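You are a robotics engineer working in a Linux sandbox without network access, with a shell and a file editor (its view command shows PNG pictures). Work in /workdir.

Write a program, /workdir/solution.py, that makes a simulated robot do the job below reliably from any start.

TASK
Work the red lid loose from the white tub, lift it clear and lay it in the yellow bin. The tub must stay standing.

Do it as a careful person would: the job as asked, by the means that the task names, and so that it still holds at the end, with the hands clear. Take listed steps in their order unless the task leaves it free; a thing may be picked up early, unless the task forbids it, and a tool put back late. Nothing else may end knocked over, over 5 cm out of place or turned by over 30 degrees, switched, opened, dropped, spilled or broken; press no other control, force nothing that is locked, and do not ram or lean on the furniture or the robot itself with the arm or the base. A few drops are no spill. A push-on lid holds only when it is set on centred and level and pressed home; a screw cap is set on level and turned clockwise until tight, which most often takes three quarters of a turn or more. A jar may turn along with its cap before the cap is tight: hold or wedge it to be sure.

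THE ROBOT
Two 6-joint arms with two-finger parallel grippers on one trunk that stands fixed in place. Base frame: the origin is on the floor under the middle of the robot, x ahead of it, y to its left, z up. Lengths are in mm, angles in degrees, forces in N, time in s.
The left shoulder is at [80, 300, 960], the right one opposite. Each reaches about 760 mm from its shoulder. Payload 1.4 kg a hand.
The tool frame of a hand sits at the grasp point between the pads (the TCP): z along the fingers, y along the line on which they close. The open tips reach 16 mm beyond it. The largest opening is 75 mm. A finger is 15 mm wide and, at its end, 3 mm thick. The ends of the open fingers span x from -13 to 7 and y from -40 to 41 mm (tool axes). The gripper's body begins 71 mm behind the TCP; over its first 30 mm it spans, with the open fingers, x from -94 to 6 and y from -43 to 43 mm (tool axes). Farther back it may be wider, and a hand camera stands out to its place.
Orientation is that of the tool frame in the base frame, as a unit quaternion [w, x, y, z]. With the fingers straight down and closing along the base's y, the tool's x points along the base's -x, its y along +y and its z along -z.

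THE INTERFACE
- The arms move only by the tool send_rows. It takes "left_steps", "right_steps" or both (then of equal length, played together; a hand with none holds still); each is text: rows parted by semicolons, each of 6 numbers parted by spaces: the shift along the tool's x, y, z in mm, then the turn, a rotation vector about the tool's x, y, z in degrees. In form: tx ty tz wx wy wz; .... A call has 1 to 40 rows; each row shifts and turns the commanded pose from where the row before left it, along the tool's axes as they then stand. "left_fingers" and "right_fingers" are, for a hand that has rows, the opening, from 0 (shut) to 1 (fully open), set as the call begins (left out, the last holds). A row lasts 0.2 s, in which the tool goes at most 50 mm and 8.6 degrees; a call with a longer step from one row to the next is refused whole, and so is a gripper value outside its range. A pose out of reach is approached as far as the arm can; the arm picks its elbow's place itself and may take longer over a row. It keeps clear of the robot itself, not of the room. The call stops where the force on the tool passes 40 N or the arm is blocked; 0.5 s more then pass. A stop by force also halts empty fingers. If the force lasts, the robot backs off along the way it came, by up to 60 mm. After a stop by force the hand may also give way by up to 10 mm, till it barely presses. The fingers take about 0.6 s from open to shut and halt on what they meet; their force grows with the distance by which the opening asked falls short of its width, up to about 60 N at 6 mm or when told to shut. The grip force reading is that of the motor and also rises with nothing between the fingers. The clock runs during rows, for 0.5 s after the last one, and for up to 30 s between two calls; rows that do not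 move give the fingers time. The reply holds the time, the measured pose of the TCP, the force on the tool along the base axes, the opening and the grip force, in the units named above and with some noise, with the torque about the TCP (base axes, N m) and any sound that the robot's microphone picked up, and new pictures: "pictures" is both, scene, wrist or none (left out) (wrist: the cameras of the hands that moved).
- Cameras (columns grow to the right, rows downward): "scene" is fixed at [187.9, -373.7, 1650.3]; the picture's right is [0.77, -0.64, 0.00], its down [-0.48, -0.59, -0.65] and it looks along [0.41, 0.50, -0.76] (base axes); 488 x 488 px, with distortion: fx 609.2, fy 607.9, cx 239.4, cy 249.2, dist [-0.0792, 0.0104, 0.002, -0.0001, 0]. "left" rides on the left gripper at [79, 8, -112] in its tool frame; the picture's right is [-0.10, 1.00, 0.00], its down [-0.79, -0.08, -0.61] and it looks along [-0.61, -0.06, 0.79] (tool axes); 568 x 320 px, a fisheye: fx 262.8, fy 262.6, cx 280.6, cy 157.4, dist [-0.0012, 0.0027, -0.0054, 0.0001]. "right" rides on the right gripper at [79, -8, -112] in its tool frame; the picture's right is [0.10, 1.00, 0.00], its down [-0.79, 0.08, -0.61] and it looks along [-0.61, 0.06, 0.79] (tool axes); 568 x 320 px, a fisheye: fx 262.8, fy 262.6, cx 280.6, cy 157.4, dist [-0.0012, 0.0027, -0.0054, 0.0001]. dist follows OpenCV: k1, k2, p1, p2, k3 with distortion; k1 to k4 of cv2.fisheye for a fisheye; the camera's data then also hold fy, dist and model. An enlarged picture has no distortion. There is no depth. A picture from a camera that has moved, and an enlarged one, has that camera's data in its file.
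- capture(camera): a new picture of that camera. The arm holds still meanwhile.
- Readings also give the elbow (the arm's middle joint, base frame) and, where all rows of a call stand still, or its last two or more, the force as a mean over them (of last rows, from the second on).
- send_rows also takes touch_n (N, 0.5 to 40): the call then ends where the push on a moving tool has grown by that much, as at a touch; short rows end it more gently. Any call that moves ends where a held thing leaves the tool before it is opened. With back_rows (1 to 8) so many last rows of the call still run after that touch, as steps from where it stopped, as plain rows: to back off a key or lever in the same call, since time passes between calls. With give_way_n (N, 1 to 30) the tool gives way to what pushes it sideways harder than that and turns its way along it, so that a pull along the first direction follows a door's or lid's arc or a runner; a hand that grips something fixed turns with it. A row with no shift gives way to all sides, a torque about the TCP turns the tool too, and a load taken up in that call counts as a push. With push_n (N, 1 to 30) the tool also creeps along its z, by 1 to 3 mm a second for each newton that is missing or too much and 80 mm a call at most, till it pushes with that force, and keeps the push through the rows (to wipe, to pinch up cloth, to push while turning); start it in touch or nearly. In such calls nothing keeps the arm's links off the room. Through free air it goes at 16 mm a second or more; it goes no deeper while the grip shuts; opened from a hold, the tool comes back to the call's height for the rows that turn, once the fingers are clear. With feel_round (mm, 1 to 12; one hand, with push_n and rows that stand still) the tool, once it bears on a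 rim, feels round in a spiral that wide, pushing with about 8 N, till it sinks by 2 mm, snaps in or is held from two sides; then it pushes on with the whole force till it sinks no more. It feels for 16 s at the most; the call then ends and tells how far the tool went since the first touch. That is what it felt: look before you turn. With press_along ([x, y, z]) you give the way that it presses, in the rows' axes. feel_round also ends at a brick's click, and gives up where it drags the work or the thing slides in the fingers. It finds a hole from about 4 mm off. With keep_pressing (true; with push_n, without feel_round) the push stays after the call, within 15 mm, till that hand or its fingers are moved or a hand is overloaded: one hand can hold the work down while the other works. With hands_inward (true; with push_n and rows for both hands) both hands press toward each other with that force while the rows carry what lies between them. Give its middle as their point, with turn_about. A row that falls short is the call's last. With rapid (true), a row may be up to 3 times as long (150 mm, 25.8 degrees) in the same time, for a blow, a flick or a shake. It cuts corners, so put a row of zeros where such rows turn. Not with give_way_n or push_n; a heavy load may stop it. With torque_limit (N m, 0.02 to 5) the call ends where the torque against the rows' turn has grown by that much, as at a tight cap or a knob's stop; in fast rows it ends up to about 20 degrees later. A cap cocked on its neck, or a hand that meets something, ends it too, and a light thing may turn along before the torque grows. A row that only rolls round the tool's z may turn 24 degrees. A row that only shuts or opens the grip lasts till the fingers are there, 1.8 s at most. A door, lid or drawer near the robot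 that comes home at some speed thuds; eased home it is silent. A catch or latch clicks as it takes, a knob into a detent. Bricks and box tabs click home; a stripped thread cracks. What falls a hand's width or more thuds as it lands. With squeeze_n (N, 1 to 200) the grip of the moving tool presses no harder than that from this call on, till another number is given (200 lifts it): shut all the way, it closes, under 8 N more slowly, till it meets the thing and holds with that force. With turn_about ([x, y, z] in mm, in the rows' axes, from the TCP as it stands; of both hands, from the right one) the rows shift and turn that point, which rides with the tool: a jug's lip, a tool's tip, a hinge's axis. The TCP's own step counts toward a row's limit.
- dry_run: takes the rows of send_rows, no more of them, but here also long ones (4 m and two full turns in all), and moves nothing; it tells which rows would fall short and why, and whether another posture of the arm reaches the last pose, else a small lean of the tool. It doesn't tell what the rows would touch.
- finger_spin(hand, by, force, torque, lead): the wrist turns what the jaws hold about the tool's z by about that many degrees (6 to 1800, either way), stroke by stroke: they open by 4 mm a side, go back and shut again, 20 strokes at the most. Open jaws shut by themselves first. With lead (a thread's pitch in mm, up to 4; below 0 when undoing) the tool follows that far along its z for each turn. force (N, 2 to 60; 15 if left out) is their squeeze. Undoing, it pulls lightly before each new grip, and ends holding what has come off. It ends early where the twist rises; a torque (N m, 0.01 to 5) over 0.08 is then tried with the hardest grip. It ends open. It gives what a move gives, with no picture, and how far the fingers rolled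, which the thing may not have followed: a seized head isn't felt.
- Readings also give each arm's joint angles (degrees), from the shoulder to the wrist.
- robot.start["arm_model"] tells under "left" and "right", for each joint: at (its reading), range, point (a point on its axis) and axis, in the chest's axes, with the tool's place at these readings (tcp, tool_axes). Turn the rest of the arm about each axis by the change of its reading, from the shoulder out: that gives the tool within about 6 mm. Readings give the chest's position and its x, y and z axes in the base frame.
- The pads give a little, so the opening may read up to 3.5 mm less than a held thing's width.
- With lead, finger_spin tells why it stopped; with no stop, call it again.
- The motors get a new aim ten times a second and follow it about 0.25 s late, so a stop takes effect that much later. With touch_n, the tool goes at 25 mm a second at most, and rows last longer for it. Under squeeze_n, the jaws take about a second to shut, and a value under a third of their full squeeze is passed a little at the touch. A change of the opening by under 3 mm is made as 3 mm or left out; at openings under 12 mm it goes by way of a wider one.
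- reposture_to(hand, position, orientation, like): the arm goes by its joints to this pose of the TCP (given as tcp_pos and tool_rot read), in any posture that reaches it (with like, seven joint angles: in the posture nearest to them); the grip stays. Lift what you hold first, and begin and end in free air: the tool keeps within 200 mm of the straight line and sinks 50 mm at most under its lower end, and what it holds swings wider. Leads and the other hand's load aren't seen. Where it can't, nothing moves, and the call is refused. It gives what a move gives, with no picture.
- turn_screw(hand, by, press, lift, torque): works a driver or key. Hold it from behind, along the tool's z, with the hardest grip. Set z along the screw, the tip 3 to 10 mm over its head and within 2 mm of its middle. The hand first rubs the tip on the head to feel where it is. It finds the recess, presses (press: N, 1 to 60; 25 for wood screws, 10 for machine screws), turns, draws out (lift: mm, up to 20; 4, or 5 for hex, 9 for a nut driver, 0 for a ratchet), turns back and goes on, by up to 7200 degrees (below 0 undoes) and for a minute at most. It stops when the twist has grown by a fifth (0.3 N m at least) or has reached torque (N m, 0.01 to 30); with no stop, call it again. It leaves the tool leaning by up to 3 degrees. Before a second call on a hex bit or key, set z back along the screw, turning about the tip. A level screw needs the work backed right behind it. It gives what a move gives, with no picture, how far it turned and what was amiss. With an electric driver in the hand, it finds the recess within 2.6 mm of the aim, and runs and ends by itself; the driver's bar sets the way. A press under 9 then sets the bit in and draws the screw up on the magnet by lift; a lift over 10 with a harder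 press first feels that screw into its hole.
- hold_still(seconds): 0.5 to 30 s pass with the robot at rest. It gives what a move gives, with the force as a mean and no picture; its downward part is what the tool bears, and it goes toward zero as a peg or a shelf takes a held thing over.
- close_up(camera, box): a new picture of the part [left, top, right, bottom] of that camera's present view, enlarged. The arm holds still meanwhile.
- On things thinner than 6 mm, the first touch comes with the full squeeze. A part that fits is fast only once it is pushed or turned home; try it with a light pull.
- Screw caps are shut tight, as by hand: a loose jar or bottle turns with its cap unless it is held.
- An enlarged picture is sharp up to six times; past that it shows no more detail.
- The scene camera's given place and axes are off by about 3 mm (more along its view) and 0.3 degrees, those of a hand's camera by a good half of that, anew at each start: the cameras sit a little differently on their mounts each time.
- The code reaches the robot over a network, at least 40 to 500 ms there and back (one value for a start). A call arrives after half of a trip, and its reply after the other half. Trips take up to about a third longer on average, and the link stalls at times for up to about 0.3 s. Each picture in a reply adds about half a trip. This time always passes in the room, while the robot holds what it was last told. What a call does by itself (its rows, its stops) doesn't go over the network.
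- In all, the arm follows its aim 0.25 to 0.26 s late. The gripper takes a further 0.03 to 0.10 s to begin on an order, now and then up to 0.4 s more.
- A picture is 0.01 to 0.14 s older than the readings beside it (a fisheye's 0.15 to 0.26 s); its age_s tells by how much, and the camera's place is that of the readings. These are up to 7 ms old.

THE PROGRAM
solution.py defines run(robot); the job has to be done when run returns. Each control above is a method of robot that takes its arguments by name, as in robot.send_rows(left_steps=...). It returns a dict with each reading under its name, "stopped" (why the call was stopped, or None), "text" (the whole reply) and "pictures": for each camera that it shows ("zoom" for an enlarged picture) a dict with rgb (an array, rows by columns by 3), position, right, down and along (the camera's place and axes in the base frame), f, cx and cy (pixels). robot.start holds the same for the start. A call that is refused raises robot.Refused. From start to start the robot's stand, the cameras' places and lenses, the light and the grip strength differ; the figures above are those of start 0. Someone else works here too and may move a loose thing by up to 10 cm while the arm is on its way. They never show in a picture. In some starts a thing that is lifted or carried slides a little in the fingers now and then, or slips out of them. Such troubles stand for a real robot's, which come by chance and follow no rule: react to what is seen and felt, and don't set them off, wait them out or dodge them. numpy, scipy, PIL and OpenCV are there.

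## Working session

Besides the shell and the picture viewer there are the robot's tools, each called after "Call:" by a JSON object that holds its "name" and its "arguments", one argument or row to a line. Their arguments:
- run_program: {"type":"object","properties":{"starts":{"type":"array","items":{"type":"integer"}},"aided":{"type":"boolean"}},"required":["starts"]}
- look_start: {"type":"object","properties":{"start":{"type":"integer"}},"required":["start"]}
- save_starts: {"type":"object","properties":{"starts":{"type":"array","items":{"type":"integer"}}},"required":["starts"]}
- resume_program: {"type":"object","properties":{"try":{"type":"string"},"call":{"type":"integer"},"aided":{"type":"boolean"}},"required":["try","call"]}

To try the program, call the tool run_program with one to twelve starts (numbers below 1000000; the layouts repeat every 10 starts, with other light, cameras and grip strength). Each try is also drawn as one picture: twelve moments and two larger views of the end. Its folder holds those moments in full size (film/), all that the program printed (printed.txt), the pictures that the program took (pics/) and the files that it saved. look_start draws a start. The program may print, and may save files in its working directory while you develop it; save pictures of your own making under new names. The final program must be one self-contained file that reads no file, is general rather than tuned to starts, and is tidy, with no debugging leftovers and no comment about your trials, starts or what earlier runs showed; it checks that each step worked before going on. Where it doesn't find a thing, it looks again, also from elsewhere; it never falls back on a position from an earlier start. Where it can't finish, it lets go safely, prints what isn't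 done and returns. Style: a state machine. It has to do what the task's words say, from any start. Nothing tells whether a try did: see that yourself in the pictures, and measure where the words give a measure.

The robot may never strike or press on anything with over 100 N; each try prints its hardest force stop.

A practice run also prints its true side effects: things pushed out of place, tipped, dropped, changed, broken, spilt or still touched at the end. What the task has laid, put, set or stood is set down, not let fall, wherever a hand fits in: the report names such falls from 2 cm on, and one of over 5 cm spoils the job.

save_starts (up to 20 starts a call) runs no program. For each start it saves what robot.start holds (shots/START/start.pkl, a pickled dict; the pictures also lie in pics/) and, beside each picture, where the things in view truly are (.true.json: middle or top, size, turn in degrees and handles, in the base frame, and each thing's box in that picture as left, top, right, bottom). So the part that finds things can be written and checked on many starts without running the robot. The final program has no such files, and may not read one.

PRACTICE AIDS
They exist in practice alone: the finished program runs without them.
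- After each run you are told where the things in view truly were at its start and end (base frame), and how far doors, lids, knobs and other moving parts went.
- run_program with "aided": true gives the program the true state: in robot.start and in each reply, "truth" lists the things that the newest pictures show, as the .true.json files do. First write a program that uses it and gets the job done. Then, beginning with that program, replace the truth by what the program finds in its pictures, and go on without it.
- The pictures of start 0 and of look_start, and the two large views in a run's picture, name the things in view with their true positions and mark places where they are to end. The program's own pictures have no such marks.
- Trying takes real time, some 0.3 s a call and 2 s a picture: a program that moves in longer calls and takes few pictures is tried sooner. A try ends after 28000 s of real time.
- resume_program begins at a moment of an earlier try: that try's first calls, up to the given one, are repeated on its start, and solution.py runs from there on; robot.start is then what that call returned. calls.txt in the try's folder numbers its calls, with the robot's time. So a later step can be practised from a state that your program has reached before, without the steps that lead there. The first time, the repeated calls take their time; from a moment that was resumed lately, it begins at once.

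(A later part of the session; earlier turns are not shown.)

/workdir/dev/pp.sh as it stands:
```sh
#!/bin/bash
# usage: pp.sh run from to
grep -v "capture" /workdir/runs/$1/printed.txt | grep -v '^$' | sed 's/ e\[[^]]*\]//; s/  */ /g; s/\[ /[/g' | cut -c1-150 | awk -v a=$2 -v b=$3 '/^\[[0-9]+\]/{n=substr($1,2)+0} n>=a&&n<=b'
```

Call:
{"name": "run_program", "arguments": {
  "starts": [6,2,3,5,7,8],
  "aided": true
}}

```text
start 6: the program ran to its end; ended at 134 s after 90 calls; force stops 0; side effects: none; picture: runs/031_start6/film.png
truly, at the start (base frame, mm): stock tub middle [650.0, 50.0, 850.0], turned 90.0 degrees; dispatch bin middle [690.0, -220.0, 840.0], turned 90.0 degrees; cut lining piece middle [709.0, 361.0, 800.0], its own corners [[855.0, 214.0, 800.0], [836.0, 514.0, 800.0], [573.0, 504.0, 800.0], [591.0, 204.0, 800.0]], 100% lying open; stock tub lid middle [650.0, 50.0, 898.0], turned 90.0 degrees; top thread cupboard drawer middle [671.0, 300.0, 630.0], slid to 0.0 (shut 0.0, open 308.0); sealer timer middle [435.0, -735.0, 901.0], turned to 0.0 degrees (shut 0.0, open 180.0)
truly, at the end (base frame, mm): stock tub middle [649.0, 55.0, 850.0], turned 90.0 degrees; dispatch bin middle [690.0, -220.0, 840.0], turned 90.0 degrees; stock tub lid middle [712.0, -221.0, 809.0], turned 46.0 degrees; cut lining piece middle [709.0, 361.0, 800.0], its own corners [[855.0, 214.0, 800.0], [836.0, 514.0, 800.0], [573.0, 504.0, 800.0], [591.0, 204.0, 800.0]], 100% lying open; impulse sealer cord middle [748.0, -602.0, 895.0]; top thread cupboard drawer middle [671.0, 300.0, 630.0], slid to 0.0 (shut 0.0, open 308.0); impulse sealer plug middle [938.0, -570.0, 1020.0], turned -90.0 degrees
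truly, parts that move: top thread cupboard drawer slides from 0 (shut) to 308 (open) mm: 0 at the start, 0 to 0 on the way, 0 at the end; sealer timer turns from 0 (shut) to 180 (open) degrees: 0 at the start, 0 to 0 on the way, 0 at the end; right thread cupboard door turns from 0 (shut) to 108 (open) degrees: 0 at the start, 0 to 0 on the way, 0 at the end
5.2 -249.2  933.8] a[ -0.4  36.1 -90.3] e[-0.6  1.7  5.7] F[1.  0.2 2.3] w9.9 g49
      T  lid [ 724 -221  883] t38 y53
[74] capture {'camera': 'right'} hand_view<lay
         find_held_lid [ 723.2 -217.3  895.1] t38 rot[-30.8  28.3 -87.2] cost 14.3 mis 0.44 seen 1.01
[75] 110s creep<lay r p[ 675.2 -249.3  922.4] a[ -0.4  36.1 -90.3] e[-0.5  1.9  6. ] F[-1.3  0.   2.6] w9.9 g50
      T  lid [ 724 -221  872] t38 y53
[76] 111s creep<lay r p[ 675.8 -250.1  912.7] a[ -0.1  36.  -89.9] e[0.2 1.6 6.2] F[5.6 1.6 1.1] w9.9 g50
      T  lid [ 724 -221  862] t38 y53
[77] 113s creep<lay r p[ 675.7 -249.6  903.1] a[ -0.2  36.1 -89.9] e[0.8 0.4 6.5] F[-0.2  0.8  2.2] w9.9 g50
      T  lid [ 724 -221  852] t38 y53
[78] 114s lay r p[ 674.6 -249.8  893.4] a[ -0.1  41.9 -90. ] e[-1.6  1.9  3.8] F[-11.   -3.3   0. ] w18.9 g0
      T  lid [ 720 -221  847] t34 y53
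[79] 116s lay r p[ 672.5 -250.1  885.1] a[ -0.3  48.1 -89.8] e[-1.2  1.5  3.9] F[-6.2 -1.3  0. ] w29.9 g0
      T  lid [ 718 -221  842] t29 y50
[80] 118s lay r p[ 669.1 -249.9  872.7] a[ -0.1  53.9 -89.8] e[-0.9  1.7  4.2] F[-12.3  -2.6   0. ] w38.9 g0
      T  lid [ 716 -221  834] t21 y49
[81] 120s lay r p[ 665.8 -250.8  860.4] a[  0.2  59.1 -89.6] e[-1.1  0.9  4.7] F[-7.6 -1.1  0.1] w44.8 g0
      T  lid [ 714 -221  825] t13 y47
[82] 121s lay r p[ 662.6 -249.   851.7] a[ -0.   63.  -89.8] e[ 0.4 -0.5  4.9] F[-8.9 -1.2 -0.8] w47.9 g0
      T  lid [ 712 -221  809] t0 y46
[83] 123s creep<lay r p[ 658.8 -249.   848.8] a[ -0.2  62.9 -89.6] e[ -2.5  -0.4 -10.5] F[ 9.8  2.  -0.7] w47.9 g0
[84] 124s creep<lay r p[ 656.7 -249.6  852.2] a[ -0.1  62.5 -90. ] e[-1.8  0.3 -9.2] F[ 8.3  2.  -0.7] w47.9 g0
[85] 126s move<lay r p[ 643.7 -250.7  865.6] a[ -0.3  63.5 -90.3] e[-0.2 -0.8 -8.4] F[ 0.7 -0.7 -1.1] w47.9 g0
[86] 128s move<lay r p[ 638.4 -250.7  990.5] a[  0.2  62.  -89.6] e[-0.1 -0.8  4.2] F[-8.9 -2.2 -2.5] w47.9 g0
[87] capture {'camera': 'right'} hand_view<inspect
         find_lid [ 716.8 -213.2  812.2] t2 rot[-1.3  1.   0. ] cost 3.2 mis 0.19 seen 0.99
[88] capture {'camera': 'left'} hand_view<foot_colours
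[89] 131s clear_hands<inspect l p[599.6 141.2 922.4] a[-60.    4.2 -90.6] e[0.1 0.3 0.1] F[-2.2 -0.4  0.2] w0.0 g39
[89] 131s clear_hands<inspect r p[ 638.5 -251.2  984.9] a[  0.1  62.4 -89.9] e[ 0.1 -0.5 -5.6] F[ 1.3 -0.3 -0.3] w47.9 g0
[90] 134s move<clear_hands l p[549.3 178.5 990. ] a[-46.3  28.2 -82.2] e[-0.2 -0.8 -6.8] F[-4.3 -1.3 -3.5] w0.0 g38
Done.








































 | pries 1 | None

start 2: the program ran to its end; ended at 96 s after 92 calls; force stops 0; side effects: none; picture: runs/031_start2/film.png
truly, at the start (base frame, mm): stock tub middle [650.0, 50.0, 850.0], turned 90.0 degrees; dispatch bin middle [690.0, -220.0, 840.0], turned 90.0 degrees; cut lining piece middle [709.0, 361.0, 800.0], its own corners [[855.0, 214.0, 800.0], [836.0, 514.0, 800.0], [573.0, 504.0, 800.0], [591.0, 204.0, 800.0]], 100% lying open; stock tub lid middle [650.0, 50.0, 898.0], turned 90.0 degrees; top thread cupboard drawer middle [671.0, 300.0, 630.0], slid to 0.0 (shut 0.0, open 308.0)
truly, at the end (base frame, mm): stock tub middle [649.0, 55.0, 850.0], turned 91.0 degrees; dispatch bin middle [690.0, -220.0, 840.0], turned 90.0 degrees; stock tub lid middle [713.0, -222.0, 809.0], turned 45.0 degrees; cut lining piece middle [709.0, 361.0, 800.0], its own corners [[855.0, 214.0, 800.0], [836.0, 514.0, 800.0], [573.0, 504.0, 800.0], [591.0, 204.0, 800.0]], 100% lying open; impulse sealer cord middle [748.0, -602.0, 895.0]; top thread cupboard drawer middle [671.0, 300.0, 630.0], slid to 0.0 (shut 0.0, open 308.0); impulse sealer plug middle [938.0, -570.0, 1020.0], turned -90.0 degrees
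truly, parts that move: top thread cupboard drawer slides from 0 (shut) to 308 (open) mm: 0 at the start, 0 to 0 on the way, 0 at the end; right thread cupboard door turns from 0 (shut) to 108 (open) degrees: 0 at the start, 0 to 0 on the way, 0 at the end
2] a[ -0.2  36.2 -89.6] e[-1.1  1.5  5.4] F[0.6 0.7 1.5] w9.5 g54
      T  lid [ 722 -221  882] t39 y53
[76] capture {'camera': 'right'} hand_view<lay
         find_held_lid [ 720.1 -220.1  886.7] t39 rot[-31.4  29.8 -87. ] cost 15.1 mis 0.35 seen 1.03
[77] 78s creep<lay r p[ 675.5 -251.7  914.7] a[ -0.5  36.3 -89.8] e[-0.2  2.5  5.9] F[0.5 1.  1.4] w9.5 g54
      T  lid [ 722 -221  870] t39 y53
[78] 80s creep<lay r p[ 676.6 -251.3  905.6] a[ -0.3  36.2 -89.9] e[-0.2  1.7  5.4] F[-0.8  1.4  1.5] w9.5 g54
      T  lid [ 723 -221  861] t39 y53
[79] 80s creep<lay r p[ 677.7 -252.8  898.1] a[ -0.5  36.2 -90.1] e[0.5 2.3 7.2] F[0.6 1.  2.3] w9.5 g54
      T  lid [ 725 -223  853] t39 y53
[80] 82s lay r p[ 671.9 -252.7  885.2] a[ -0.5  42.  -89.9] e[-1.8  0.8  3.4] F[-8.6 -1.2  0. ] w19.4 g0
      T  lid [ 719 -223  846] t33 y51
[81] 83s lay r p[ 670.5 -252.6  877.4] a[ -0.3  48.1 -89.7] e[-0.8  1.1  3.6] F[-11.7  -3.3   0.9] w30.5 g0
      T  lid [ 717 -222  841] t28 y49
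[82] 85s lay r p[ 666.3 -253.9  864.7] a[ -0.4  53.9 -89.7] e[-0.9  0.   4.2] F[-6.1 -0.8 -0.6] w39.4 g0
      T  lid [ 715 -223  833] t20 y48
[83] 86s lay r p[ 663.4 -251.8  851.6] a[  0.1  59.  -89.7] e[-0.9  0.1  3.9] F[-7.5 -1.9  0.8] w45.6 g0
      T  lid [ 714 -222  824] t12 y46
[84] 87s lay r p[ 659.1 -252.2  842.8] a[ -0.5  63.1 -89.9] e[-0.6  0.7  3.2] F[-7.4 -2.1  0.5] w48.6 g0
      T  lid [ 714 -222  809] t0 y45
[85] 88s creep<lay r p[ 659.4 -251.4  843. ] a[ -0.2  62.6 -89.6] e[ 0.7 -0.4 -7.6] F[3.4 0.7 0.1] w48.6 g0
[86] 89s creep<lay r p[ 651.7 -252.   843.2] a[ -0.4  63.3 -90. ] e[-1.2 -0.5 -8.9] F[ 9.3  1.5 -0.6] w48.6 g0
[87] 91s move<lay r p[ 643.2 -252.7  858.7] a[ -0.3  63.3 -89.8] e[ 1.8 -0.6 -7.3] F[ 6.3  1.4 -1.1] w48.6 g0
      T  lid [ 713 -222  809] t0 y45
[88] 93s move<lay r p[ 635.6 -253.8  982.8] a[  0.   62.2 -89.5] e[-0.4 -1.8  4.5] F[-7.7 -1.2 -2.5] w48.6 g0
[89] capture {'camera': 'right'} hand_view<inspect
         find_lid [ 711.5 -217.9  806.3] t2 rot[-1.6  1.4  0. ] cost 3.2 mis 0.20 seen 0.99
[90] capture {'camera': 'left'} hand_view<foot_colours
[91] 94s clear_hands<inspect l p[582.9 143.3 940.8] a[-60.1   4.1 -90.3] e[ 0.   0.3 -0.2] F[ 0.2 -0.4  0.2] w0.0 g38
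[91] 94s clear_hands<inspect r p[ 635.7 -254.6  980.1] a[  0.   62.3 -89.5] e[ 0.1 -0.8 -2.7] F[ 1.4 -0.3  1.4] w48.6 g0
[92] 96s move<clear_hands l p[543.4 177.5 991. ] a[-46.1  28.4 -81.9] e[ 0.1  0.1 -6.3] F[ 8.   0.3 -0.4] w0.0 g38
Done.








































 | pries 1 | None

start 3: the program ran to its end; ended at 191 s after 151 calls; force stops 0; side effects: none; picture: runs/031_start3/film.png
truly, at the start (base frame, mm): stock tub middle [650.0, 100.0, 850.0], turned 90.0 degrees; stock tub lid middle [650.0, 100.0, 898.0], turned 90.0 degrees; dispatch bin middle [690.0, -170.0, 840.0], turned 90.0 degrees; cut lining piece middle [709.0, 411.0, 800.0], its own corners [[855.0, 264.0, 800.0], [836.0, 564.0, 800.0], [573.0, 554.0, 800.0], [591.0, 254.0, 800.0]], 100% lying open; top thread cupboard drawer middle [671.0, 350.0, 630.0], slid to 0.0 (shut 0.0, open 308.0); impulse sealer cord middle [748.0, -552.0, 895.0]
truly, at the end (base frame, mm): stock tub middle [648.0, 104.0, 850.0], turned 89.0 degrees; dispatch bin middle [688.0, -170.0, 840.0], turned 90.0 degrees; stock tub lid middle [726.0, -170.0, 809.0], turned 44.0 degrees; cut lining piece middle [709.0, 411.0, 800.0], its own corners [[856.0, 265.0, 800.0], [836.0, 565.0, 800.0], [572.0, 553.0, 800.0], [593.0, 254.0, 800.0]], 100% lying open; impulse sealer cord middle [748.0, -552.0, 895.0]; top thread cupboard drawer middle [671.0, 350.0, 630.0], slid to 0.0 (shut 0.0, open 308.0); impulse sealer plug middle [938.0, -520.0, 1020.0], turned -90.0 degrees
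truly, parts that move: top thread cupboard drawer slides from 0 (shut) to 308 (open) mm: 0 at the start, 0 to 0 on the way, 0 at the end; right thread cupboard door turns from 0 (shut) to 108 (open) degrees: 0 at the start, 0 to 0 on the way, 0 at the end
y50
[135] 169s creep<lay r p[ 685.7 -199.6  911.7] a[ -0.8  36.  -89.9] e[-2.  -1.7  0.6] F[-9.8 -3.5  0.5] w9.7 g54
      T  lid [ 736 -170  871] t37 y50
[136] capture {'camera': 'right'} hand_view<lay
      T  lid [ 736 -170  872] t37 y50
         find_held_lid [ 719.8 -173.6  879.1] t40 rot[-33.3  29.8 -85.3] cost 19.7 mis 0.50 seen 0.86
[137] 171s creep<lay r p[ 687.7 -201.6  901. ] a[ -0.5  35.6 -89.7] e[-0.2  1.7  7.5] F[-0.5 -0.1  1.4] w9.7 g54
      T  lid [ 737 -168  861] t37 y50
[138] 172s creep<lay r p[ 690. -204.  891.] a[ -0.6  35.7 -89.8] e[-0.4  1.5  7.6] F[-1.4  0.3  1.9] w9.7 g54
      T  lid [ 739 -171  851] t37 y50
[139] 174s lay r p[ 670.3 -203.2  879.7] a[ -0.7  42.4 -90.2] e[ 0.8 -2.5 -9.7] F[ 5.2  0.9 -1.6] w19.6 g0
      T  lid [ 731 -172  840] t27 y48
[140] 176s lay r p[ 666.4 -203.2  874.5] a[ -0.5  48.2 -89.8] e[-1.3  1.5  4.7] F[-0.4  0.2  0. ] w29.7 g0
      T  lid [ 730 -168  833] t20 y46
[141] 177s lay r p[ 664.9 -203.   862.9] a[ -0.3  53.9 -89.6] e[-0.9  1.3  5.5] F[-6.9 -2.2  0.1] w38.6 g0
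      T  lid [ 728 -169  809] t0 y44
[142] 179s lay r p[ 662.  -202.6  849.9] a[ -0.2  59.  -89.2] e[-0.3  1.7  6.1] F[-7.7 -2.   0.7] w44.6 g0
[143] 180s lay r p[ 656.8 -202.4  839.8] a[ -0.2  63.  -89.6] e[-0.1  1.8  5.1] F[-7.8 -2.3  0.2] w47.6 g0
[144] 182s creep<lay r p[ 653.8 -201.7  836.7] a[ -0.2  63.2 -89.5] e[ -2.3  -0.9 -11.3] F[ 7.   1.8 -1.5] w47.6 g0
[145] 183s creep<lay r p[ 651.  -201.4  842.5] a[  0.1  62.5 -89.3] e[ -2.6  -0.2 -10.2] F[11.6  3.2 -0.9] w47.6 g0
[146] 184s move<lay r p[ 639.9 -203.7  855.1] a[ -0.4  63.5 -90. ] e[ 0.7 -1.2 -8.3] F[ 3.6  1.3 -0.2] w47.6 g0
      T  lid [ 727 -169  809] t0 y44 bin [ 689 -170  840] t0 y90
[147] 187s move<lay r p[ 634.8 -204.   979.8] a[  0.   62.7 -89.5] e[ 0.9 -1.6  4.2] F[-8.7 -2.7 -2.7] w47.6 g0
      T  lid [ 726 -170  809] t0 y44 bin [ 688 -170  840] t0 y90
[148] capture {'camera': 'right'} hand_view<inspect
         find_lid [ 726.3 -169.4  805.6] t3 rot[-2.2  1.7  0. ] cost 3.4 mis 0.17 seen 0.99
[149] capture {'camera': 'left'} hand_view<foot_colours
[150] 189s clear_hands<inspect l p[579.7 208.3 937.4] a[-65.2   4.  -90.7] e[-0.1 -0.1 -0.1] F[ 1.9  0.4 -0.8] w0.0 g37
[150] 189s clear_hands<inspect r p[ 635.  -205.1  985.6] a[  0.5  62.3 -89. ] e[ 0.2 -1.1  5.8] F[-5.1 -1.9 -0.7] w47.6 g0
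[151] 191s move<clear_hands l p[550.1 219.5 980.6] a[-45.9  27.9 -81.9] e[ 1.1  1.2 -4.9] F[ 4.6  1.  -2.2] w0.0 g37
Done.








































 | pries 3 | None

start 5: the program ran to its end; ended at 160 s after 146 calls; force stops 0; side effects: none; picture: runs/031_start5/film.png
truly, at the start (base frame, mm): stock tub middle [650.0, 150.0, 850.0], turned 90.0 degrees; stock tub lid middle [650.0, 150.0, 898.0], turned 90.0 degrees; dispatch bin middle [690.0, -120.0, 840.0], turned 90.0 degrees; cut lining piece middle [709.0, 461.0, 800.0], its own corners [[855.0, 314.0, 800.0], [836.0, 614.0, 800.0], [573.0, 604.0, 800.0], [591.0, 304.0, 800.0]], 100% lying open; top thread cupboard drawer middle [671.0, 400.0, 630.0], slid to 0.0 (shut 0.0, open 308.0); impulse sealer cord middle [748.0, -502.0, 895.0]; impulse sealer middle [480.0, -730.0, 925.0], turned 90.0 degrees
truly, at the end (base frame, mm): stock tub middle [653.0, 155.0, 850.0], turned 87.0 degrees; dispatch bin middle [687.0, -120.0, 840.0], turned 91.0 degrees; stock tub lid middle [711.0, -120.0, 809.0], turned 41.0 degrees; cut lining piece middle [709.0, 461.0, 800.0], its own corners [[855.0, 314.0, 800.0], [836.0, 614.0, 800.0], [573.0, 604.0, 800.0], [591.0, 304.0, 800.0]], 100% lying open; impulse sealer cord middle [748.0, -502.0, 895.0]; top thread cupboard drawer middle [671.0, 400.0, 630.0], slid to 0.0 (shut 0.0, open 308.0); impulse sealer plug middle [938.0, -470.0, 1020.0], turned -90.0 degrees
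truly, parts that move: top thread cupboard drawer slides from 0 (shut) to 308 (open) mm: 0 at the start, 0 to 0 on the way, 0 at the end; right thread cupboard door turns from 0 (shut) to 108 (open) degrees: 0 at the start, 0 to 0 on the way, 0 at the end
     T  lid [ 723 -119  884] t37 y46
[130] capture {'camera': 'right'} hand_view<lay
         find_held_lid [ 722.3 -117.5  890.2] t36 rot[-28.8  27.7 -85.6] cost 13.6 mis 0.34 seen 1.02
[131] 143s creep<lay r p[ 675.4 -147.7  914.6] a[  1.4  35.4 -89.7] e[0.3 1.6 6.8] F[-0.1 -0.3  2. ] w9.5 g59
      T  lid [ 724 -119  875] t36 y46
[132] 144s creep<lay r p[ 674.6 -148.3  901.3] a[  1.3  35.6 -89.9] e[0.1 1.5 4.8] F[-6.8 -1.9  1.7] w9.5 g59
      T  lid [ 723 -120  861] t37 y46
[133] 145s creep<lay r p[ 673.8 -148.5  891.7] a[  1.2  35.9 -90. ] e[-0.2  2.3  6.7] F[0.  0.1 1.8] w9.5 g59
      T  lid [ 722 -120  851] t37 y46
[134] 146s lay r p[ 672.6 -149.8  886.8] a[  1.3  41.8 -90. ] e[-1.3  1.2  5. ] F[-6.6 -2.4  0.7] w19.4 g0
      T  lid [ 719 -121  847] t34 y45
[135] 147s lay r p[ 669.5 -149.2  876.7] a[  1.6  47.7 -89.9] e[-1.2  1.3  4.3] F[-6.8 -2.   0. ] w30.4 g0
      T  lid [ 716 -121  841] t28 y44
[136] 149s lay r p[ 665.6 -149.5  863.8] a[  1.   54.5 -90. ] e[-1.9  1.4  3.4] F[-10.1  -2.9  -0.2] w39.5 g0
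      T  lid [ 715 -120  833] t20 y42
[137] 150s lay r p[ 664.2 -149.4  854. ] a[  1.8  58.8 -89.5] e[-0.8  1.4  5.6] F[-1.5 -1.4  0. ] w45.6 g0
      T  lid [ 715 -120  826] t13 y41
[138] 151s lay r p[ 659.7 -149.9  842.9] a[  1.4  63.  -89.7] e[0.4 1.1 5. ] F[-13.   -4.4  -1.1] w48.6 g0
      T  lid [ 713 -120  809] t0 y41
[139] 153s creep<lay r p[ 655.3 -149.1  836.9] a[  1.5  63.4 -89.8] e[ -3.3  -1.8 -14. ] F[ 2.2  0.5 -2.7] w48.6 g0
[140] 154s creep<lay r p[ 653.8 -149.   845. ] a[  1.9  62.6 -89.3] e[ -2.1  -1.6 -10.6] F[14.   5.1 -0.1] w48.6 g0
[141] 155s move<lay r p[ 640.6 -153.3  855.7] a[  0.7  63.9 -90.7] e[ -0.5  -3.3 -10.2] F[ 3.4 -0.1  0. ] w48.6 g0
      T  lid [ 711 -120  809] t0 y41 bin [ 687 -120  840] t0 y91
[142] 157s move<lay r p[ 627.2 -155.1  966.1] a[  1.8  62.7 -89.9] e[ 0.5 -1.5 -7.3] F[5.9 1.9 1.4] w48.6 g0
[143] capture {'camera': 'right'} hand_view<inspect
         find_lid [ 710.7 -108.4  807.6] t2 rot[0.  1.8 0. ] cost 2.8 mis 0.16 seen 0.99
[144] capture {'camera': 'left'} hand_view<foot_colours
[145] 158s clear_hands<inspect l p[568.2 256.3 948.9] a[-65.1   4.4 -90.7] e[-0.1 -0.4 -0.4] F[-1.7  0.2 -0.4] w0.0 g42
[145] 158s clear_hands<inspect r p[ 626.4 -156.1  960.3] a[  1.4  63.3 -90.4] e[-0.8 -1.  -5.8] F[ 4.9  2.4 -0.1] w48.6 g0
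[146] 160s move<clear_hands l p[545.2 272.3 978.3] a[-42.3  28.1 -81.6] e[ 2.2  1.9 -2.2] F[ 4.4  1.6 -2.1] w0.0 g42
Done.








































 | pries 3 | None

start 7: the program ran to its end; ended at 106 s after 89 calls; force stops 0; side effects: none; picture: runs/031_start7/film.png
truly, at the start (base frame, mm): stock tub middle [650.0, 100.0, 850.0], turned 90.0 degrees; stock tub lid middle [650.0, 100.0, 898.0], turned 90.0 degrees; dispatch bin middle [690.0, -170.0, 840.0], turned 90.0 degrees; cut lining piece middle [709.0, 411.0, 800.0], its own corners [[855.0, 264.0, 800.0], [836.0, 564.0, 800.0], [573.0, 554.0, 800.0], [591.0, 254.0, 800.0]], 100% lying open; top thread cupboard drawer middle [671.0, 350.0, 630.0], slid to 0.0 (shut 0.0, open 308.0); sealer timer middle [435.0, -685.0, 901.0], turned to 0.0 degrees (shut 0.0, open 180.0); impulse sealer cord middle [748.0, -552.0, 895.0]
truly, at the end (base frame, mm): stock tub middle [651.0, 106.0, 850.0], turned 91.0 degrees; dispatch bin middle [690.0, -170.0, 840.0], turned 90.0 degrees; stock tub lid middle [718.0, -171.0, 809.0], turned 47.0 degrees; cut lining piece middle [709.0, 411.0, 800.0], its own corners [[855.0, 264.0, 800.0], [836.0, 564.0, 800.0], [573.0, 554.0, 800.0], [591.0, 254.0, 800.0]], 100% lying open; impulse sealer cord middle [748.0, -552.0, 895.0]; top thread cupboard drawer middle [671.0, 350.0, 630.0], slid to 0.0 (shut 0.0, open 308.0); impulse sealer plug middle [938.0, -520.0, 1020.0], turned -90.0 degrees
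truly, parts that move: top thread cupboard drawer slides from 0 (shut) to 308 (open) mm: 0 at the start, 0 to 0 on the way, 0 at the end; sealer timer turns from 0 (shut) to 180 (open) degrees: 0 at the start, 0 to 0 on the way, 0 at the end; right thread cupboard door turns from 0 (shut) to 108 (open) degrees: 0 at the start, 0 to 0 on the way, 0 at the end
04.2  914.6] a[  1.2  36.2 -90.1] e[0.5 1.8 9.3] F[-3.6 -0.1  1.3] w9.2 g50
      T  lid [ 725 -171  883] t38 y54
[73] capture {'camera': 'right'} hand_view<lay
         find_held_lid [ 731.4 -173.3  877.9] t38 rot[-31.4  28.5 -85.6] cost 16.1 mis 0.47 seen 1.03
[74] 86s creep<lay r p[ 684.5 -204.9  903.1] a[  1.2  36.2 -90.1] e[0.4 1.4 8.2] F[0.  0.8 1.1] w9.2 g50
      T  lid [ 724 -171  872] t38 y54
[75] 87s creep<lay r p[ 685.5 -204.8  895.3] a[  1.3  36.1 -89.9] e[1.6 0.5 9.5] F[0.8 0.9 2. ] w9.2 g50
      T  lid [ 726 -171  864] t38 y54
[76] 88s creep<lay r p[ 684.4 -204.   883.1] a[  1.4  36.  -90.2] e[2.  0.9 9.6] F[-1.4 -1.5  2.2] w9.2 g51
      T  lid [ 725 -171  852] t38 y54
[77] 90s lay r p[ 682.6 -204.9  878.4] a[  1.5  42.2 -90.2] e[-0.7  1.7  6.3] F[-9.7 -3.6 -0.3] w19.2 g0
      T  lid [ 722 -171  848] t35 y54
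[78] 91s lay r p[ 678.6 -205.5  867.5] a[  1.3  47.9 -90. ] e[-1.   1.3  6.4] F[-8.9 -2.8  0.7] w30.3 g0
      T  lid [ 719 -171  842] t28 y51
[79] 93s lay r p[ 677.2 -204.8  853.9] a[  1.3  54.1 -89.7] e[0.1 1.6 5.3] F[-8.9 -2.2 -1. ] w39.2 g1
      T  lid [ 720 -170  833] t20 y48
[80] 94s lay r p[ 673.5 -205.8  843.4] a[  1.7  59.1 -89.8] e[0.3 1.  6.1] F[-9.6 -3.  -0.1] w45.1 g0
      T  lid [ 718 -171  826] t14 y48
[81] 96s lay r p[ 669.3 -205.2  835.2] a[  1.6  62.8 -89.9] e[1.5 0.2 6.4] F[-7.3 -1.5 -0.3] w48.5 g0
      T  lid [ 717 -171  817] t6 y47
[82] 97s creep<lay r p[ 665.4 -205.1  829.4] a[  1.1  63.2 -90.1] e[ -3.   -1.6 -12.7] F[-5.8 -0.6 -2.8] w48.5 g0
      T  lid [ 718 -171  809] t0 y47
[83] 98s creep<lay r p[ 666.1 -203.8  840.9] a[  2.   61.8 -89.1] e[-0.3 -0.8 -6.2] F[ 9.   1.7 -0.9] w48.5 g0
[84] 100s move<lay r p[ 651.4 -207.1  849.8] a[  1.3  63.3 -90.2] e[ 0.3 -1.5 -6.5] F[ 8.   1.7 -0.5] w48.5 g0
[85] 102s move<lay r p[ 638.7 -208.6  962.6] a[  1.7  62.3 -90.1] e[ 1.  -0.7 -2. ] F[9.9 1.8 0.6] w48.5 g0
[86] capture {'camera': 'right'} hand_view<inspect
         find_lid [ 721.6 -164.9  798.3] t2 rot[-0.6  1.6  0. ] cost 3.1 mis 0.14 seen 0.99
[87] capture {'camera': 'left'} hand_view<foot_colours
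[88] 104s clear_hands<inspect l p[574.8 190.3 928.8] a[-60.3   4.1 -90.7] e[ 0.  -0.6 -0.2] F[-0.6  0.3 -0.1] w0.0 g39
[88] 104s clear_hands<inspect r p[ 638.6 -208.9  961.3] a[  1.4  62.5 -90.4] e[-0.1 -0.3 -1.3] F[ 0.2  0.  -0.1] w48.5 g0
[89] 106s move<clear_hands l p[543.2 212.6 984.2] a[-43.   28.7 -82.4] e[-1.4 -0.5 -8.9] F[ 4.   0.2 -2.6] w0.0 g39
Done.








































 | pries 1 | None

start 8: the program ran to its end; ended at 97 s after 91 calls; force stops 0; side effects: none; picture: runs/031_start8/film.png
truly, at the start (base frame, mm): stock tub middle [600.0, 100.0, 850.0], turned 90.0 degrees; dispatch bin middle [640.0, -170.0, 840.0], turned 90.0 degrees; stock tub lid middle [600.0, 100.0, 898.0], turned 90.0 degrees; cut lining piece middle [659.0, 411.0, 800.0], its own corners [[805.0, 264.0, 800.0], [786.0, 564.0, 800.0], [523.0, 554.0, 800.0], [541.0, 254.0, 800.0]], 100% lying open; top thread cupboard drawer middle [621.0, 350.0, 630.0], slid to 0.0 (shut 0.0, open 308.0); impulse sealer cord middle [698.0, -552.0, 895.0]
truly, at the end (base frame, mm): stock tub middle [600.0, 98.0, 850.0], turned 93.0 degrees; dispatch bin middle [640.0, -170.0, 840.0], turned 90.0 degrees; stock tub lid middle [666.0, -173.0, 809.0], turned 47.0 degrees; cut lining piece middle [659.0, 411.0, 800.0], its own corners [[805.0, 264.0, 800.0], [786.0, 564.0, 800.0], [523.0, 554.0, 800.0], [541.0, 254.0, 800.0]], 100% lying open; impulse sealer cord middle [698.0, -552.0, 895.0]; top thread cupboard drawer middle [621.0, 350.0, 630.0], slid to 0.0 (shut 0.0, open 308.0); impulse sealer plug middle [888.0, -520.0, 1020.0], turned -90.0 degrees
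truly, parts that move: top thread cupboard drawer slides from 0 (shut) to 308 (open) mm: 0 at the start, 0 to 0 on the way, 0 at the end; right thread cupboard door turns from 0 (shut) to 108 (open) degrees: 0 at the start, 0 to 0 on the way, 0 at the end
74] 78s creep<lay r p[ 621.4 -210.   916.8] a[  0.5  36.1 -89.9] e[-0.3  1.   6.3] F[0.8 1.3 2.2] w10.0 g55
      T  lid [ 673 -172  883] t36 y52
[75] capture {'camera': 'right'} hand_view<lay
         find_held_lid [ 667.6 -180.1  880.8] t37 rot[-28.9  28.7 -86.1] cost 7.5 mis 0.32 seen 1.01
[76] 79s creep<lay r p[ 622.  -210.7  905.6] a[  0.3  36.  -89.9] e[0.4 1.1 5.5] F[0.9 0.8 0.9] w10.0 g55
      T  lid [ 673 -173  872] t36 y52
[77] 80s creep<lay r p[ 619.8 -211.7  893.8] a[  0.9  36.5 -89.7] e[-0.6  0.7  5.3] F[ 0.6 -0.2  2.6] w10.0 g55
      T  lid [ 671 -174  859] t36 y52
[78] 81s creep<lay r p[ 621.6 -210.7  884.3] a[  0.7  36.  -90. ] e[ 0.7 -0.2  4.3] F[-2.7 -1.4  1.6] w10.0 g55
      T  lid [ 673 -174  850] t36 y52
[79] 82s lay r p[ 619.3 -213.3  879.3] a[  0.6  41.7 -90. ] e[-0.7 -0.4  3.2] F[-7.  -2.4  0.6] w19.0 g0
      T  lid [ 670 -174  846] t32 y53
[80] 84s lay r p[ 616.2 -212.6  872.5] a[  0.4  48.2 -89.9] e[-0.4 -0.7  4.7] F[-5.6 -2.1  0.2] w29.9 g0
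      T  lid [ 668 -174  840] t27 y51
[81] 85s lay r p[ 613.3 -212.8  858.2] a[  0.6  54.3 -90.1] e[0.  0.2 4.5] F[-9.4 -3.3 -0.2] w38.9 g0
      T  lid [ 668 -174  830] t17 y49
[82] 86s lay r p[ 609.3 -212.6  845.3] a[  0.6  58.9 -90. ] e[-0.5  0.   3.7] F[-6.  -1.1  0.2] w45.1 g0
      T  lid [ 666 -173  819] t8 y47
[83] 88s lay r p[ 606.8 -212.   839.2] a[  0.5  62.7 -89.6] e[1.4 0.3 5.5] F[0.6 0.4 0.7] w47.9 g0
      T  lid [ 666 -173  809] t0 y47
[84] 89s creep<lay r p[ 605.3 -210.   837.2] a[  1.   62.6 -89.4] e[ 0.1 -1.3 -7.6] F[ 2.5  0.9 -1.5] w47.9 g0
[85] 90s creep<lay r p[ 598.  -212.2  838.2] a[  0.8  62.6 -90. ] e[-1.1 -1.2 -7.4] F[ 7.7  2.7 -0.6] w47.9 g0
[86] 91s move<lay r p[ 590.4 -212.9  854.9] a[  0.7  62.9 -90.1] e[ 3.  -1.1 -4.8] F[ 5.8  1.4 -0.3] w47.9 g0
[87] 93s move<lay r p[ 582.2 -213.3  962.4] a[  0.7  63.7 -90.3] e[ 0.1 -1.4 -9.6] F[ 0.5 -0.4 -2. ] w47.9 g0
[88] capture {'camera': 'right'} hand_view<inspect
         find_lid [ 660.5 -174.3  804.9] t2 rot[-1.4  1.2  0. ] cost 4.0 mis 0.20 seen 0.99
[89] capture {'camera': 'left'} hand_view<foot_colours
[90] 95s clear_hands<inspect l p[525.5 203.5 937.5] a[-70.    3.9 -90.6] e[ 0.  -0.8 -0.6] F[-2.4 -1.3  0.7] w0.0 g42
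[90] 95s clear_hands<inspect r p[ 582.1 -213.7  961.3] a[  0.5  63.8 -90.4] e[-0.1 -0.4 -1.1] F[-0.9 -0.9 -0.7] w47.9 g0
[91] 96s move<clear_hands l p[499.  226.2 993.2] a[-49.9  28.3 -82.1] e[-1.9  0.2 -6.4] F[ 1.2  0.6 -2.1] w0.0 g42
Done.








































 | pries 1 | None
```

```bash
cd /workdir; cat > dev/q.py <<'E'
QUIET=()
MOST_TROUBLES=3
_run2=run
def run(robot):
    import contextlib
    with open('log.txt','w') as f, contextlib.redirect_stdout(f): _run2(robot)
    print('; '.join(JOB.troubles),'| pries',JOB.pries,'|',JOB.undone)
E
sed -i 's#/workdir/runs/$1/printed.txt#$(ls /workdir/runs/$1/log.txt /workdir/runs/$1/printed.txt 2>/dev/null | head -1)#' dev/pp.sh
for s in 3 5; do grep PLAN runs/031_start$s/printed.txt | tail -1 | cut -c1-200; dev/pp.sh 031_start$s 28 115 | grep -E "^\[[0-9]+\] [0-9]+s (brace|grip)<pry_loose l|heard| T tub" | sed 's/<pry_loose//; s/ lid .*//' | awk '/^ T/{printf " |%s", $0; next} {printf "\n%s", $0}' | cut -c1-130; done
```

```text
   PLAN [ 45.   0. -90.  80.   0.] [ -65.    0. -111.  -93.   17.] skew [ 2.3 -0.4  4.6] [-0.8  0.1 -1.8] off [array([7.8, 2.5, 0. ]), array([ 2.1, -1.9,  7.6])]
 | T tub [650 103 850] t0 y90
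[36] 40s brace l p[649. 183.1 874.7] a[-65.8 -0.1 -111.2] F[-0.4 3.4 -0.2] w0.0 g42 | T tub [649 104 850] t0 y90
[37] 44s brace l p[647.4 180.5 874.8] a[-66.5 0. -111.4] F[-1.4 9.7 -0.5] w0.0 g42 | T tub [649 104 850] t0 y91
[38] 45s grip l p[646.3 180.2 874.2] a[-66.9 0. -111.3] F[-2.2 11.1 -1.8] w8.3 g2
[39] 46s grip l p[645.9 180. 874.2] a[-67. 0. -111.5] F[-1.4 10.7 -0.1] w13.1 g0
[40] 47s grip l p[645.7 179.7 874. ] a[-67.1 0.1 -111.4] F[-2.9 10.4 -0.3] w16.8 g0
[41] 49s grip l p[645.4 179.6 874.5] a[-67.2 0.1 -111.3] F[2.2 10.2 -2.1] w21.4 g0 | T tub [649 104 851] t0 y91
[42] 50s grip l p[644.9 179.5 873.6] a[-67.4 0.1 -111.3] F[3.8 9.9 -3.2] w26.2 g0 | T tub [649 104 851] t0 y90
[43] 51s grip l p[644.4 179. 873.2] a[-67.6 0.1 -111.9] F[-3.6 10.6 -0.5] w30.8 g0 | T tub [650 104 852] t1 y90
[44] 52s grip l p[643.8 179. 872.5] a[-67.6 0.1 -111.3] F[4.1 10.6 -2.6] w35.4 g0 | T tub [650 104 853] t1 y90
[45] 54s grip l p[643.6 178.8 873.7] a[-67.6 -0.2 -110.6] F[0.1 10.4 -0.6] w39.8 g0 | T tub [650 105 856] t2 y90 | T tub [651 104 
[63] 76s brace l p[650.2 184.7 877.5] a[-65.6 -0. -110.9] F[-6.1 3.4 1.6] w0.0 g37 | T tub [648 105 851] t1 y91
[64] 79s brace l p[648.6 181.5 877.4] a[-66.2 -0.1 -110.9] F[-1.9 11.2 0.1] w0.0 g37
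[65] 80s grip l p[647.9 181.1 876.7] a[-66.4 0.1 -110.6] F[-1.2 10.1 -1.8] w8.5 g2
[66] 82s grip l p[647.4 180.9 877. ] a[-66.3 -0.1 -110.6] F[1.4 11.6 -2.4] w13.1 g0 | T tub [648 105 851] t1 y90
[67] 83s grip l p[647.3 180.5 877. ] a[-66.5 -0.1 -110.8] F[0.8 10.9 -1.7] w16.8 g0 | T tub [649 105 851] t1 y90
[68] 84s grip l p[646.8 180.5 877.4] a[-66.6 -0.2 -110.8] F[-3.3 11.9 -0.1] w21.4 g0
[69] 85s grip l p[646.1 180.1 876. ] a[-66.9 0.1 -110.8] F[-1.6 11.5 -0.9] w26.2 g0
[70] 86s grip l p[645.6 180. 875.7] a[-67.1 -0.1 -111. ] F[0. 11.2 -0.8] w31.1 g0 | T tub [649 105 853] t2 y90
[71] 88s grip l p[644.9 179.8 875.1] a[-67.2 -0. -111.3] F[-2.3 11.3 -0.5] w34.5 g0 | T tub [649 105 854] t2 y90
[72] 89s grip l p[644.4 179.7 873.6] a[-67.5 0.2 -111.3] F[-2.6 11.7 -1.1] w39.3 g0 | T tub [649 106 854] t2 y90 | T tub [650 105 
[89] 110s brace l p[643.5 184.6 879.8] a[-66. 0.1 -111. ] F[-5.9 3.5 1.6] w0.0 g42 | T tub [647 107 852] t2 y90
[90] 113s brace l p[641.7 182. 880.6] a[-66.4 -0.1 -110.7] F[0.4 11.3 -0.9] w0.0 g42 | T tub [647 107 852] t2 y91
[91] 115s grip l p[641. 181.8 880.8] a[-66.6 -0.2 -110.6] F[0.7 10.3 -0.5] w8.5 g2
[92] 116s grip l p[640.9 181.5 881. ] a[-66.7 -0.3 -110.5] F[0.6 11.3 -1. ] w13.1 g0
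[93] 117s grip l p[640.5 181.4 881. ] a[-66.7 -0.3 -110.6] F[3.5 11.3 -2.2] w16.6 g0
[94] 119s grip l p[640.2 181.2 880.2] a[-67. -0.1 -111. ] F[-0.8 10.1 -0.9] w21.4 g0 | T tub [647 107 852] t2 y90
[95] 120s grip l p[639.2 181. 878.3] a[-67.2 0.2 -110.9] F[0.8 10.2 -1.4] w26.2 g0
[96] 121s grip l p[638.7 180.9 877.7] a[-67.2 0.3 -111.2] F[1.7 11. -2. ] w30.8 g0 | T tub [647 108 854] t3 y90
[97] 122s grip l p[638.4 180.1 877.6] a[-67.3 0.2 -111.3] F[-0.9 11.7 -0.9] w35.4 g0
 | heard: pop | T tub [647 107 854] t3 y90 | T tub [648 104 850] t0 y89
   PLAN [ 50.   0. -90.  80.   0.] [ -65.    0. -111.  -93.   17.] skew [ 2.1 -0.2  2.6] [ 1.5 -0.4  6. ] off [array([-12.2,  -7.9,  17.3]), array([-8.6, -6. , 17.8])]
 | T tub [652 155 851] t1 y90 | T tub [651 155 851] t1 y90 | T tub [652 155 851] t1 y90
[37] 35s brace l p[627.8 230.9 890.2] a[-65.3 -0.3 -110.4] F[5.2 5.4 -2.3] w0.0 g42 | T tub [652 155 850] t0 y90
[38] 38s brace l p[626.8 227.3 890.8] a[-66. -0.3 -111. ] F[-2. 9.6 -0.2] w0.0 g42 | T tub [651 155 851] t1 y90
[39] 40s grip l p[625.8 227.3 891.5] a[-66.3 -0.5 -110.9] F[-2.5 10.1 0.1] w8.4 g1
[40] 41s grip l p[626.1 227. 890.8] a[-66.3 -0.2 -110.7] F[3.6 11.1 -2.7] w12.9 g0
[41] 42s grip l p[625.5 227.1 888.9] a[-66.5 -0. -110.6] F[3.7 11.9 -2.7] w17.5 g0 | T tub [652 155 851] t1 y90
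[42] 43s grip l p[625. 226.7 889.2] a[-66.6 -0.1 -111. ] F[2.1 10.1 -1.8] w22.0 g0 | T tub [652 155 853] t1 y90
[43] 44s grip l p[624.4 226.7 888. ] a[-66.7 -0.1 -111. ] F[2.3 11.2 -2.4] w25.5 g0 | T tub [652 155 853] t2 y90
[44] 45s grip l p[623.5 226.6 886.3] a[-66.7 0. -111. ] F[1.9 9.6 -2.4] w30.0 g0
[45] 46s grip l p[623.2 226.4 884.7] a[-66.9 0.2 -111.2] F[2.2 11.4 -3.4] w35.0 g0 | T tub [652 156 854] t2 y90
[46] 47s grip l p[622.5 226. 884.6] a[-67. 0.3 -111.2] F[1.7 11.4 -2.3] w39.5 g0 | T tub [653 156 856] t2 y90 | T tub [654 155 860
[64] 66s brace l p[631.3 231.7 887.6] a[-65.5 0.2 -111.4] F[3.3 5.1 -2.4] w0.0 g45 | T tub [651 155 851] t1 y90
[65] 70s brace l p[630.5 227.3 888. ] a[-66.2 0.1 -111.4] F[-5.3 11.1 -0.3] w0.0 g46
[66] 71s grip l p[630.6 227.3 889.2] a[-66.3 0. -111.4] F[-4.3 11.2 -0.4] w8.0 g0
[67] 72s grip l p[630.5 227.5 890. ] a[-66.2 -0.1 -111.4] F[0.3 12.3 -0.8] w12.5 g0 | T tub [651 155 851] t0 y90
[68] 73s grip l p[630. 227.5 888.7] a[-66.5 0.2 -111.9] F[-3.2 11.2 -0.8] w17.1 g0 | T tub [651 155 851] t1 y90
[69] 74s grip l p[629.9 227.2 887.7] a[-66.5 0.2 -111.6] F[1.6 11.7 -2.4] w21.7 g0
[70] 75s grip l p[629.5 227. 887.5] a[-66.6 0.2 -111.5] F[1. 12.5 -1.4] w26.2 g0 | T tub [651 155 853] t1 y90
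[71] 76s grip l p[628.8 227. 887.1] a[-66.8 0.2 -111.6] F[-1.5 11.3 -1.3] w30.8 g0 | T tub [652 156 854] t1 y90
[72] 77s grip l p[628.4 227. 886.8] a[-66.9 0.2 -111.6] F[0.6 12.4 -1.2] w35.3 g0 | T tub [652 156 856] t2 y90
[73] 78s grip l p[628.3 226.7 886.7] a[-67. 0.2 -111.7] F[0.3 12.9 -0.3] w39.9 g0 | T tub [652 156 857] t2 y89 | T tub [652 155 85
[89] 95s brace l p[626.4 230.8 889. ] a[-65.4 0.4 -110.7] F[1.3 4. -1.3] w0.0 g44
[90] 98s brace l p[625.1 226.6 889.4] a[-66. 0.2 -110.8] F[0.3 11.8 -2. ] w0.0 g44 | T tub [651 155 851] t1 y89
[91] 99s grip l p[624.8 226.7 889.8] a[-66.1 0.2 -110.7] F[2.8 11.2 -1.5] w8.4 g2
[92] 101s grip l p[624.3 226.7 889.9] a[-66.2 0.3 -110.6] F[0. 11.5 -1.2] w12.9 g0 | T tub [651 156 851] t1 y89
[93] 102s grip l p[623.9 226.7 889.5] a[-66.5 0.3 -110.8] F[-2.2 10.6 -1.1] w16.7 g0 | T tub [651 155 851] t1 y89
[94] 103s grip l p[623.4 226.6 889.2] a[-66.5 0.3 -110.8] F[-4.1 11.1 0. ] w21.7 g0 | T tub [651 156 852] t2 y89
[95] 104s grip l p[623.2 226.3 888.8] a[-66.6 0.3 -111. ] F[1.6 12.1 -2.3] w26.2 g0
 | heard: pop | T tub [651 156 852] t1 y89 | T tub [652 154 850] t0 y88 | T tub [652 155 850] t0 y87
```

```bash
cd /workdir; grep -h RESULT runs/02[3-7]*/printed.txt | sed 's/  */ /g' | cut -c1-150; grep -n "capture\|grip<take_rim" runs/031_start3/printed.txt | sed -n 1,16p | cut -c1-100
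```

```text
RESULT [ -55. 0. -105.7 -95. 26. ] N 10 w 12 dz [ -2.4 -6.9 -20.1] dxy [-5.3 -6.4] [-7.3 11.7]
RESULT [ -55. 0. -110.3 -85. 26. ] N 10 w 12 dz [-1.1 -2.4 -3.6 -6. -7.7 -9.4] dxy [-4.6 -9.1] [-4.7 8.5]
RESULT [ -55. 0. -103.5 -103. 26. ] N 10 w 12 dz [ -4.4 -10. -17. ] dxy [-7.4 -7.6] [-4.3 7.3]
RESULT [-55. 0. -99.4 -95. 26. ] N 10 w 12 dz [ -0.5 -7.2 -20.1] dxy [-3.5 -6.7] [-5.6 9.3]
RESULT [ -55. 0. -112.1 -95. 26. ] N 10 w 12 dz [ -3. -5.3 -6.2 -7.4 -8.2 -9.5 -10.6] dxy [-2.4 -5.3] [-5. 8.]
RESULT [ -65. 0. -105.7 -105. 26. ] N 10 w 12 dz [ 0. -1.1 -3.5 -4.7 -13. ] dxy [-4.8 -5.7] [-3.5 6.3]
RESULT [ -65. 0. -110.3 -95. 26. ] N 10 w 12 dz [ -1.9 -3. -4. -6.5 -7.8 -9.3 -10.4] dxy [-3.7 -6.1] [-4. 6.7]
RESULT [ -65. 0. -117.6 -87. 26. ] N 10 w 12 dz [ 1.2 0.2 -0.8 -1.5 -2.6 -3.3 -3.9] dxy [-0.8 -4.5] [-3.7 6.5]
RESULT [ -55. 0. -105.7 -95. 26. ] N 10 w 12 dz [ 0.5 -0.8 -1.6 -9. ] dxy [-3.5 -6.5] [-3.9 6.7]
RESULT [ -55. 0. -105.7 -95. ] inw -94 slant 37 lean 10 dist 57.5 dz [ -4.1 -10.3 -20.2]
RESULT [ -55. 0. -107.6 -90. ] inw -86 slant 29 lean 8 dist 55.8 dz [ 0.4 -0.7 -1.5 -4.2 -12.3]
RESULT [ -55. 0. -110.3 -85. ] inw -79 slant 21 lean 7 dist 55.3 dz [ 0.3 -1.3 -1.8 -2.7 -6. -21.1]
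RESULT [ -55. 0. -109.2 -80. ] inw -75 slant 18 lean 6 dist 56.8 dz [ -0.4 -1.6 -2.5 -5. -10.4]
RESULT [ -55. 0. -111.7 -83. 17. ] N 7 popped True w 22.5 dz [2.8 2.5 1.9 0.9] [650. 104.]
4:[2] capture {'camera': 'scene'} scene_view<survey
12:[5] capture {'camera': 'scene'} scene_view<stage
13:[6] capture {'camera': 'left'} hand_view<sight_lid
15:[7] capture {'camera': 'right'} hand_view<sight_lid
20:[9] capture {'camera': 'right'} hand_view<sight_lid
25:[13] capture {'camera': 'right'} hand_view<follow_lid
33:[19] capture {'camera': 'right'} hand_view<follow_lid
35:[20] 24s grip<take_rim r p[630.9  22.5 903.1] a[ 45.1  -0.6 -90.4] e[1.1 1.  9.6] F[1.  0.2 1.5] 
37:[21] capture {'camera': 'right'} hand_view<take_rim
39:[22] capture {'camera': 'left'} hand_view<sight_lid
41:[23] capture {'camera': 'left'} hand_view<foot_colours
44:[26] capture {'camera': 'left'} hand_view<follow_lid
48:[29] capture {'camera': 'left'} hand_view<follow_lid
82:[49] capture {'camera': 'left'} hand_view<sight_lid
84:[50] capture {'camera': 'left'} hand_view<foot_colours
89:[53] capture {'camera': 'left'} hand_view<follow_lid
```

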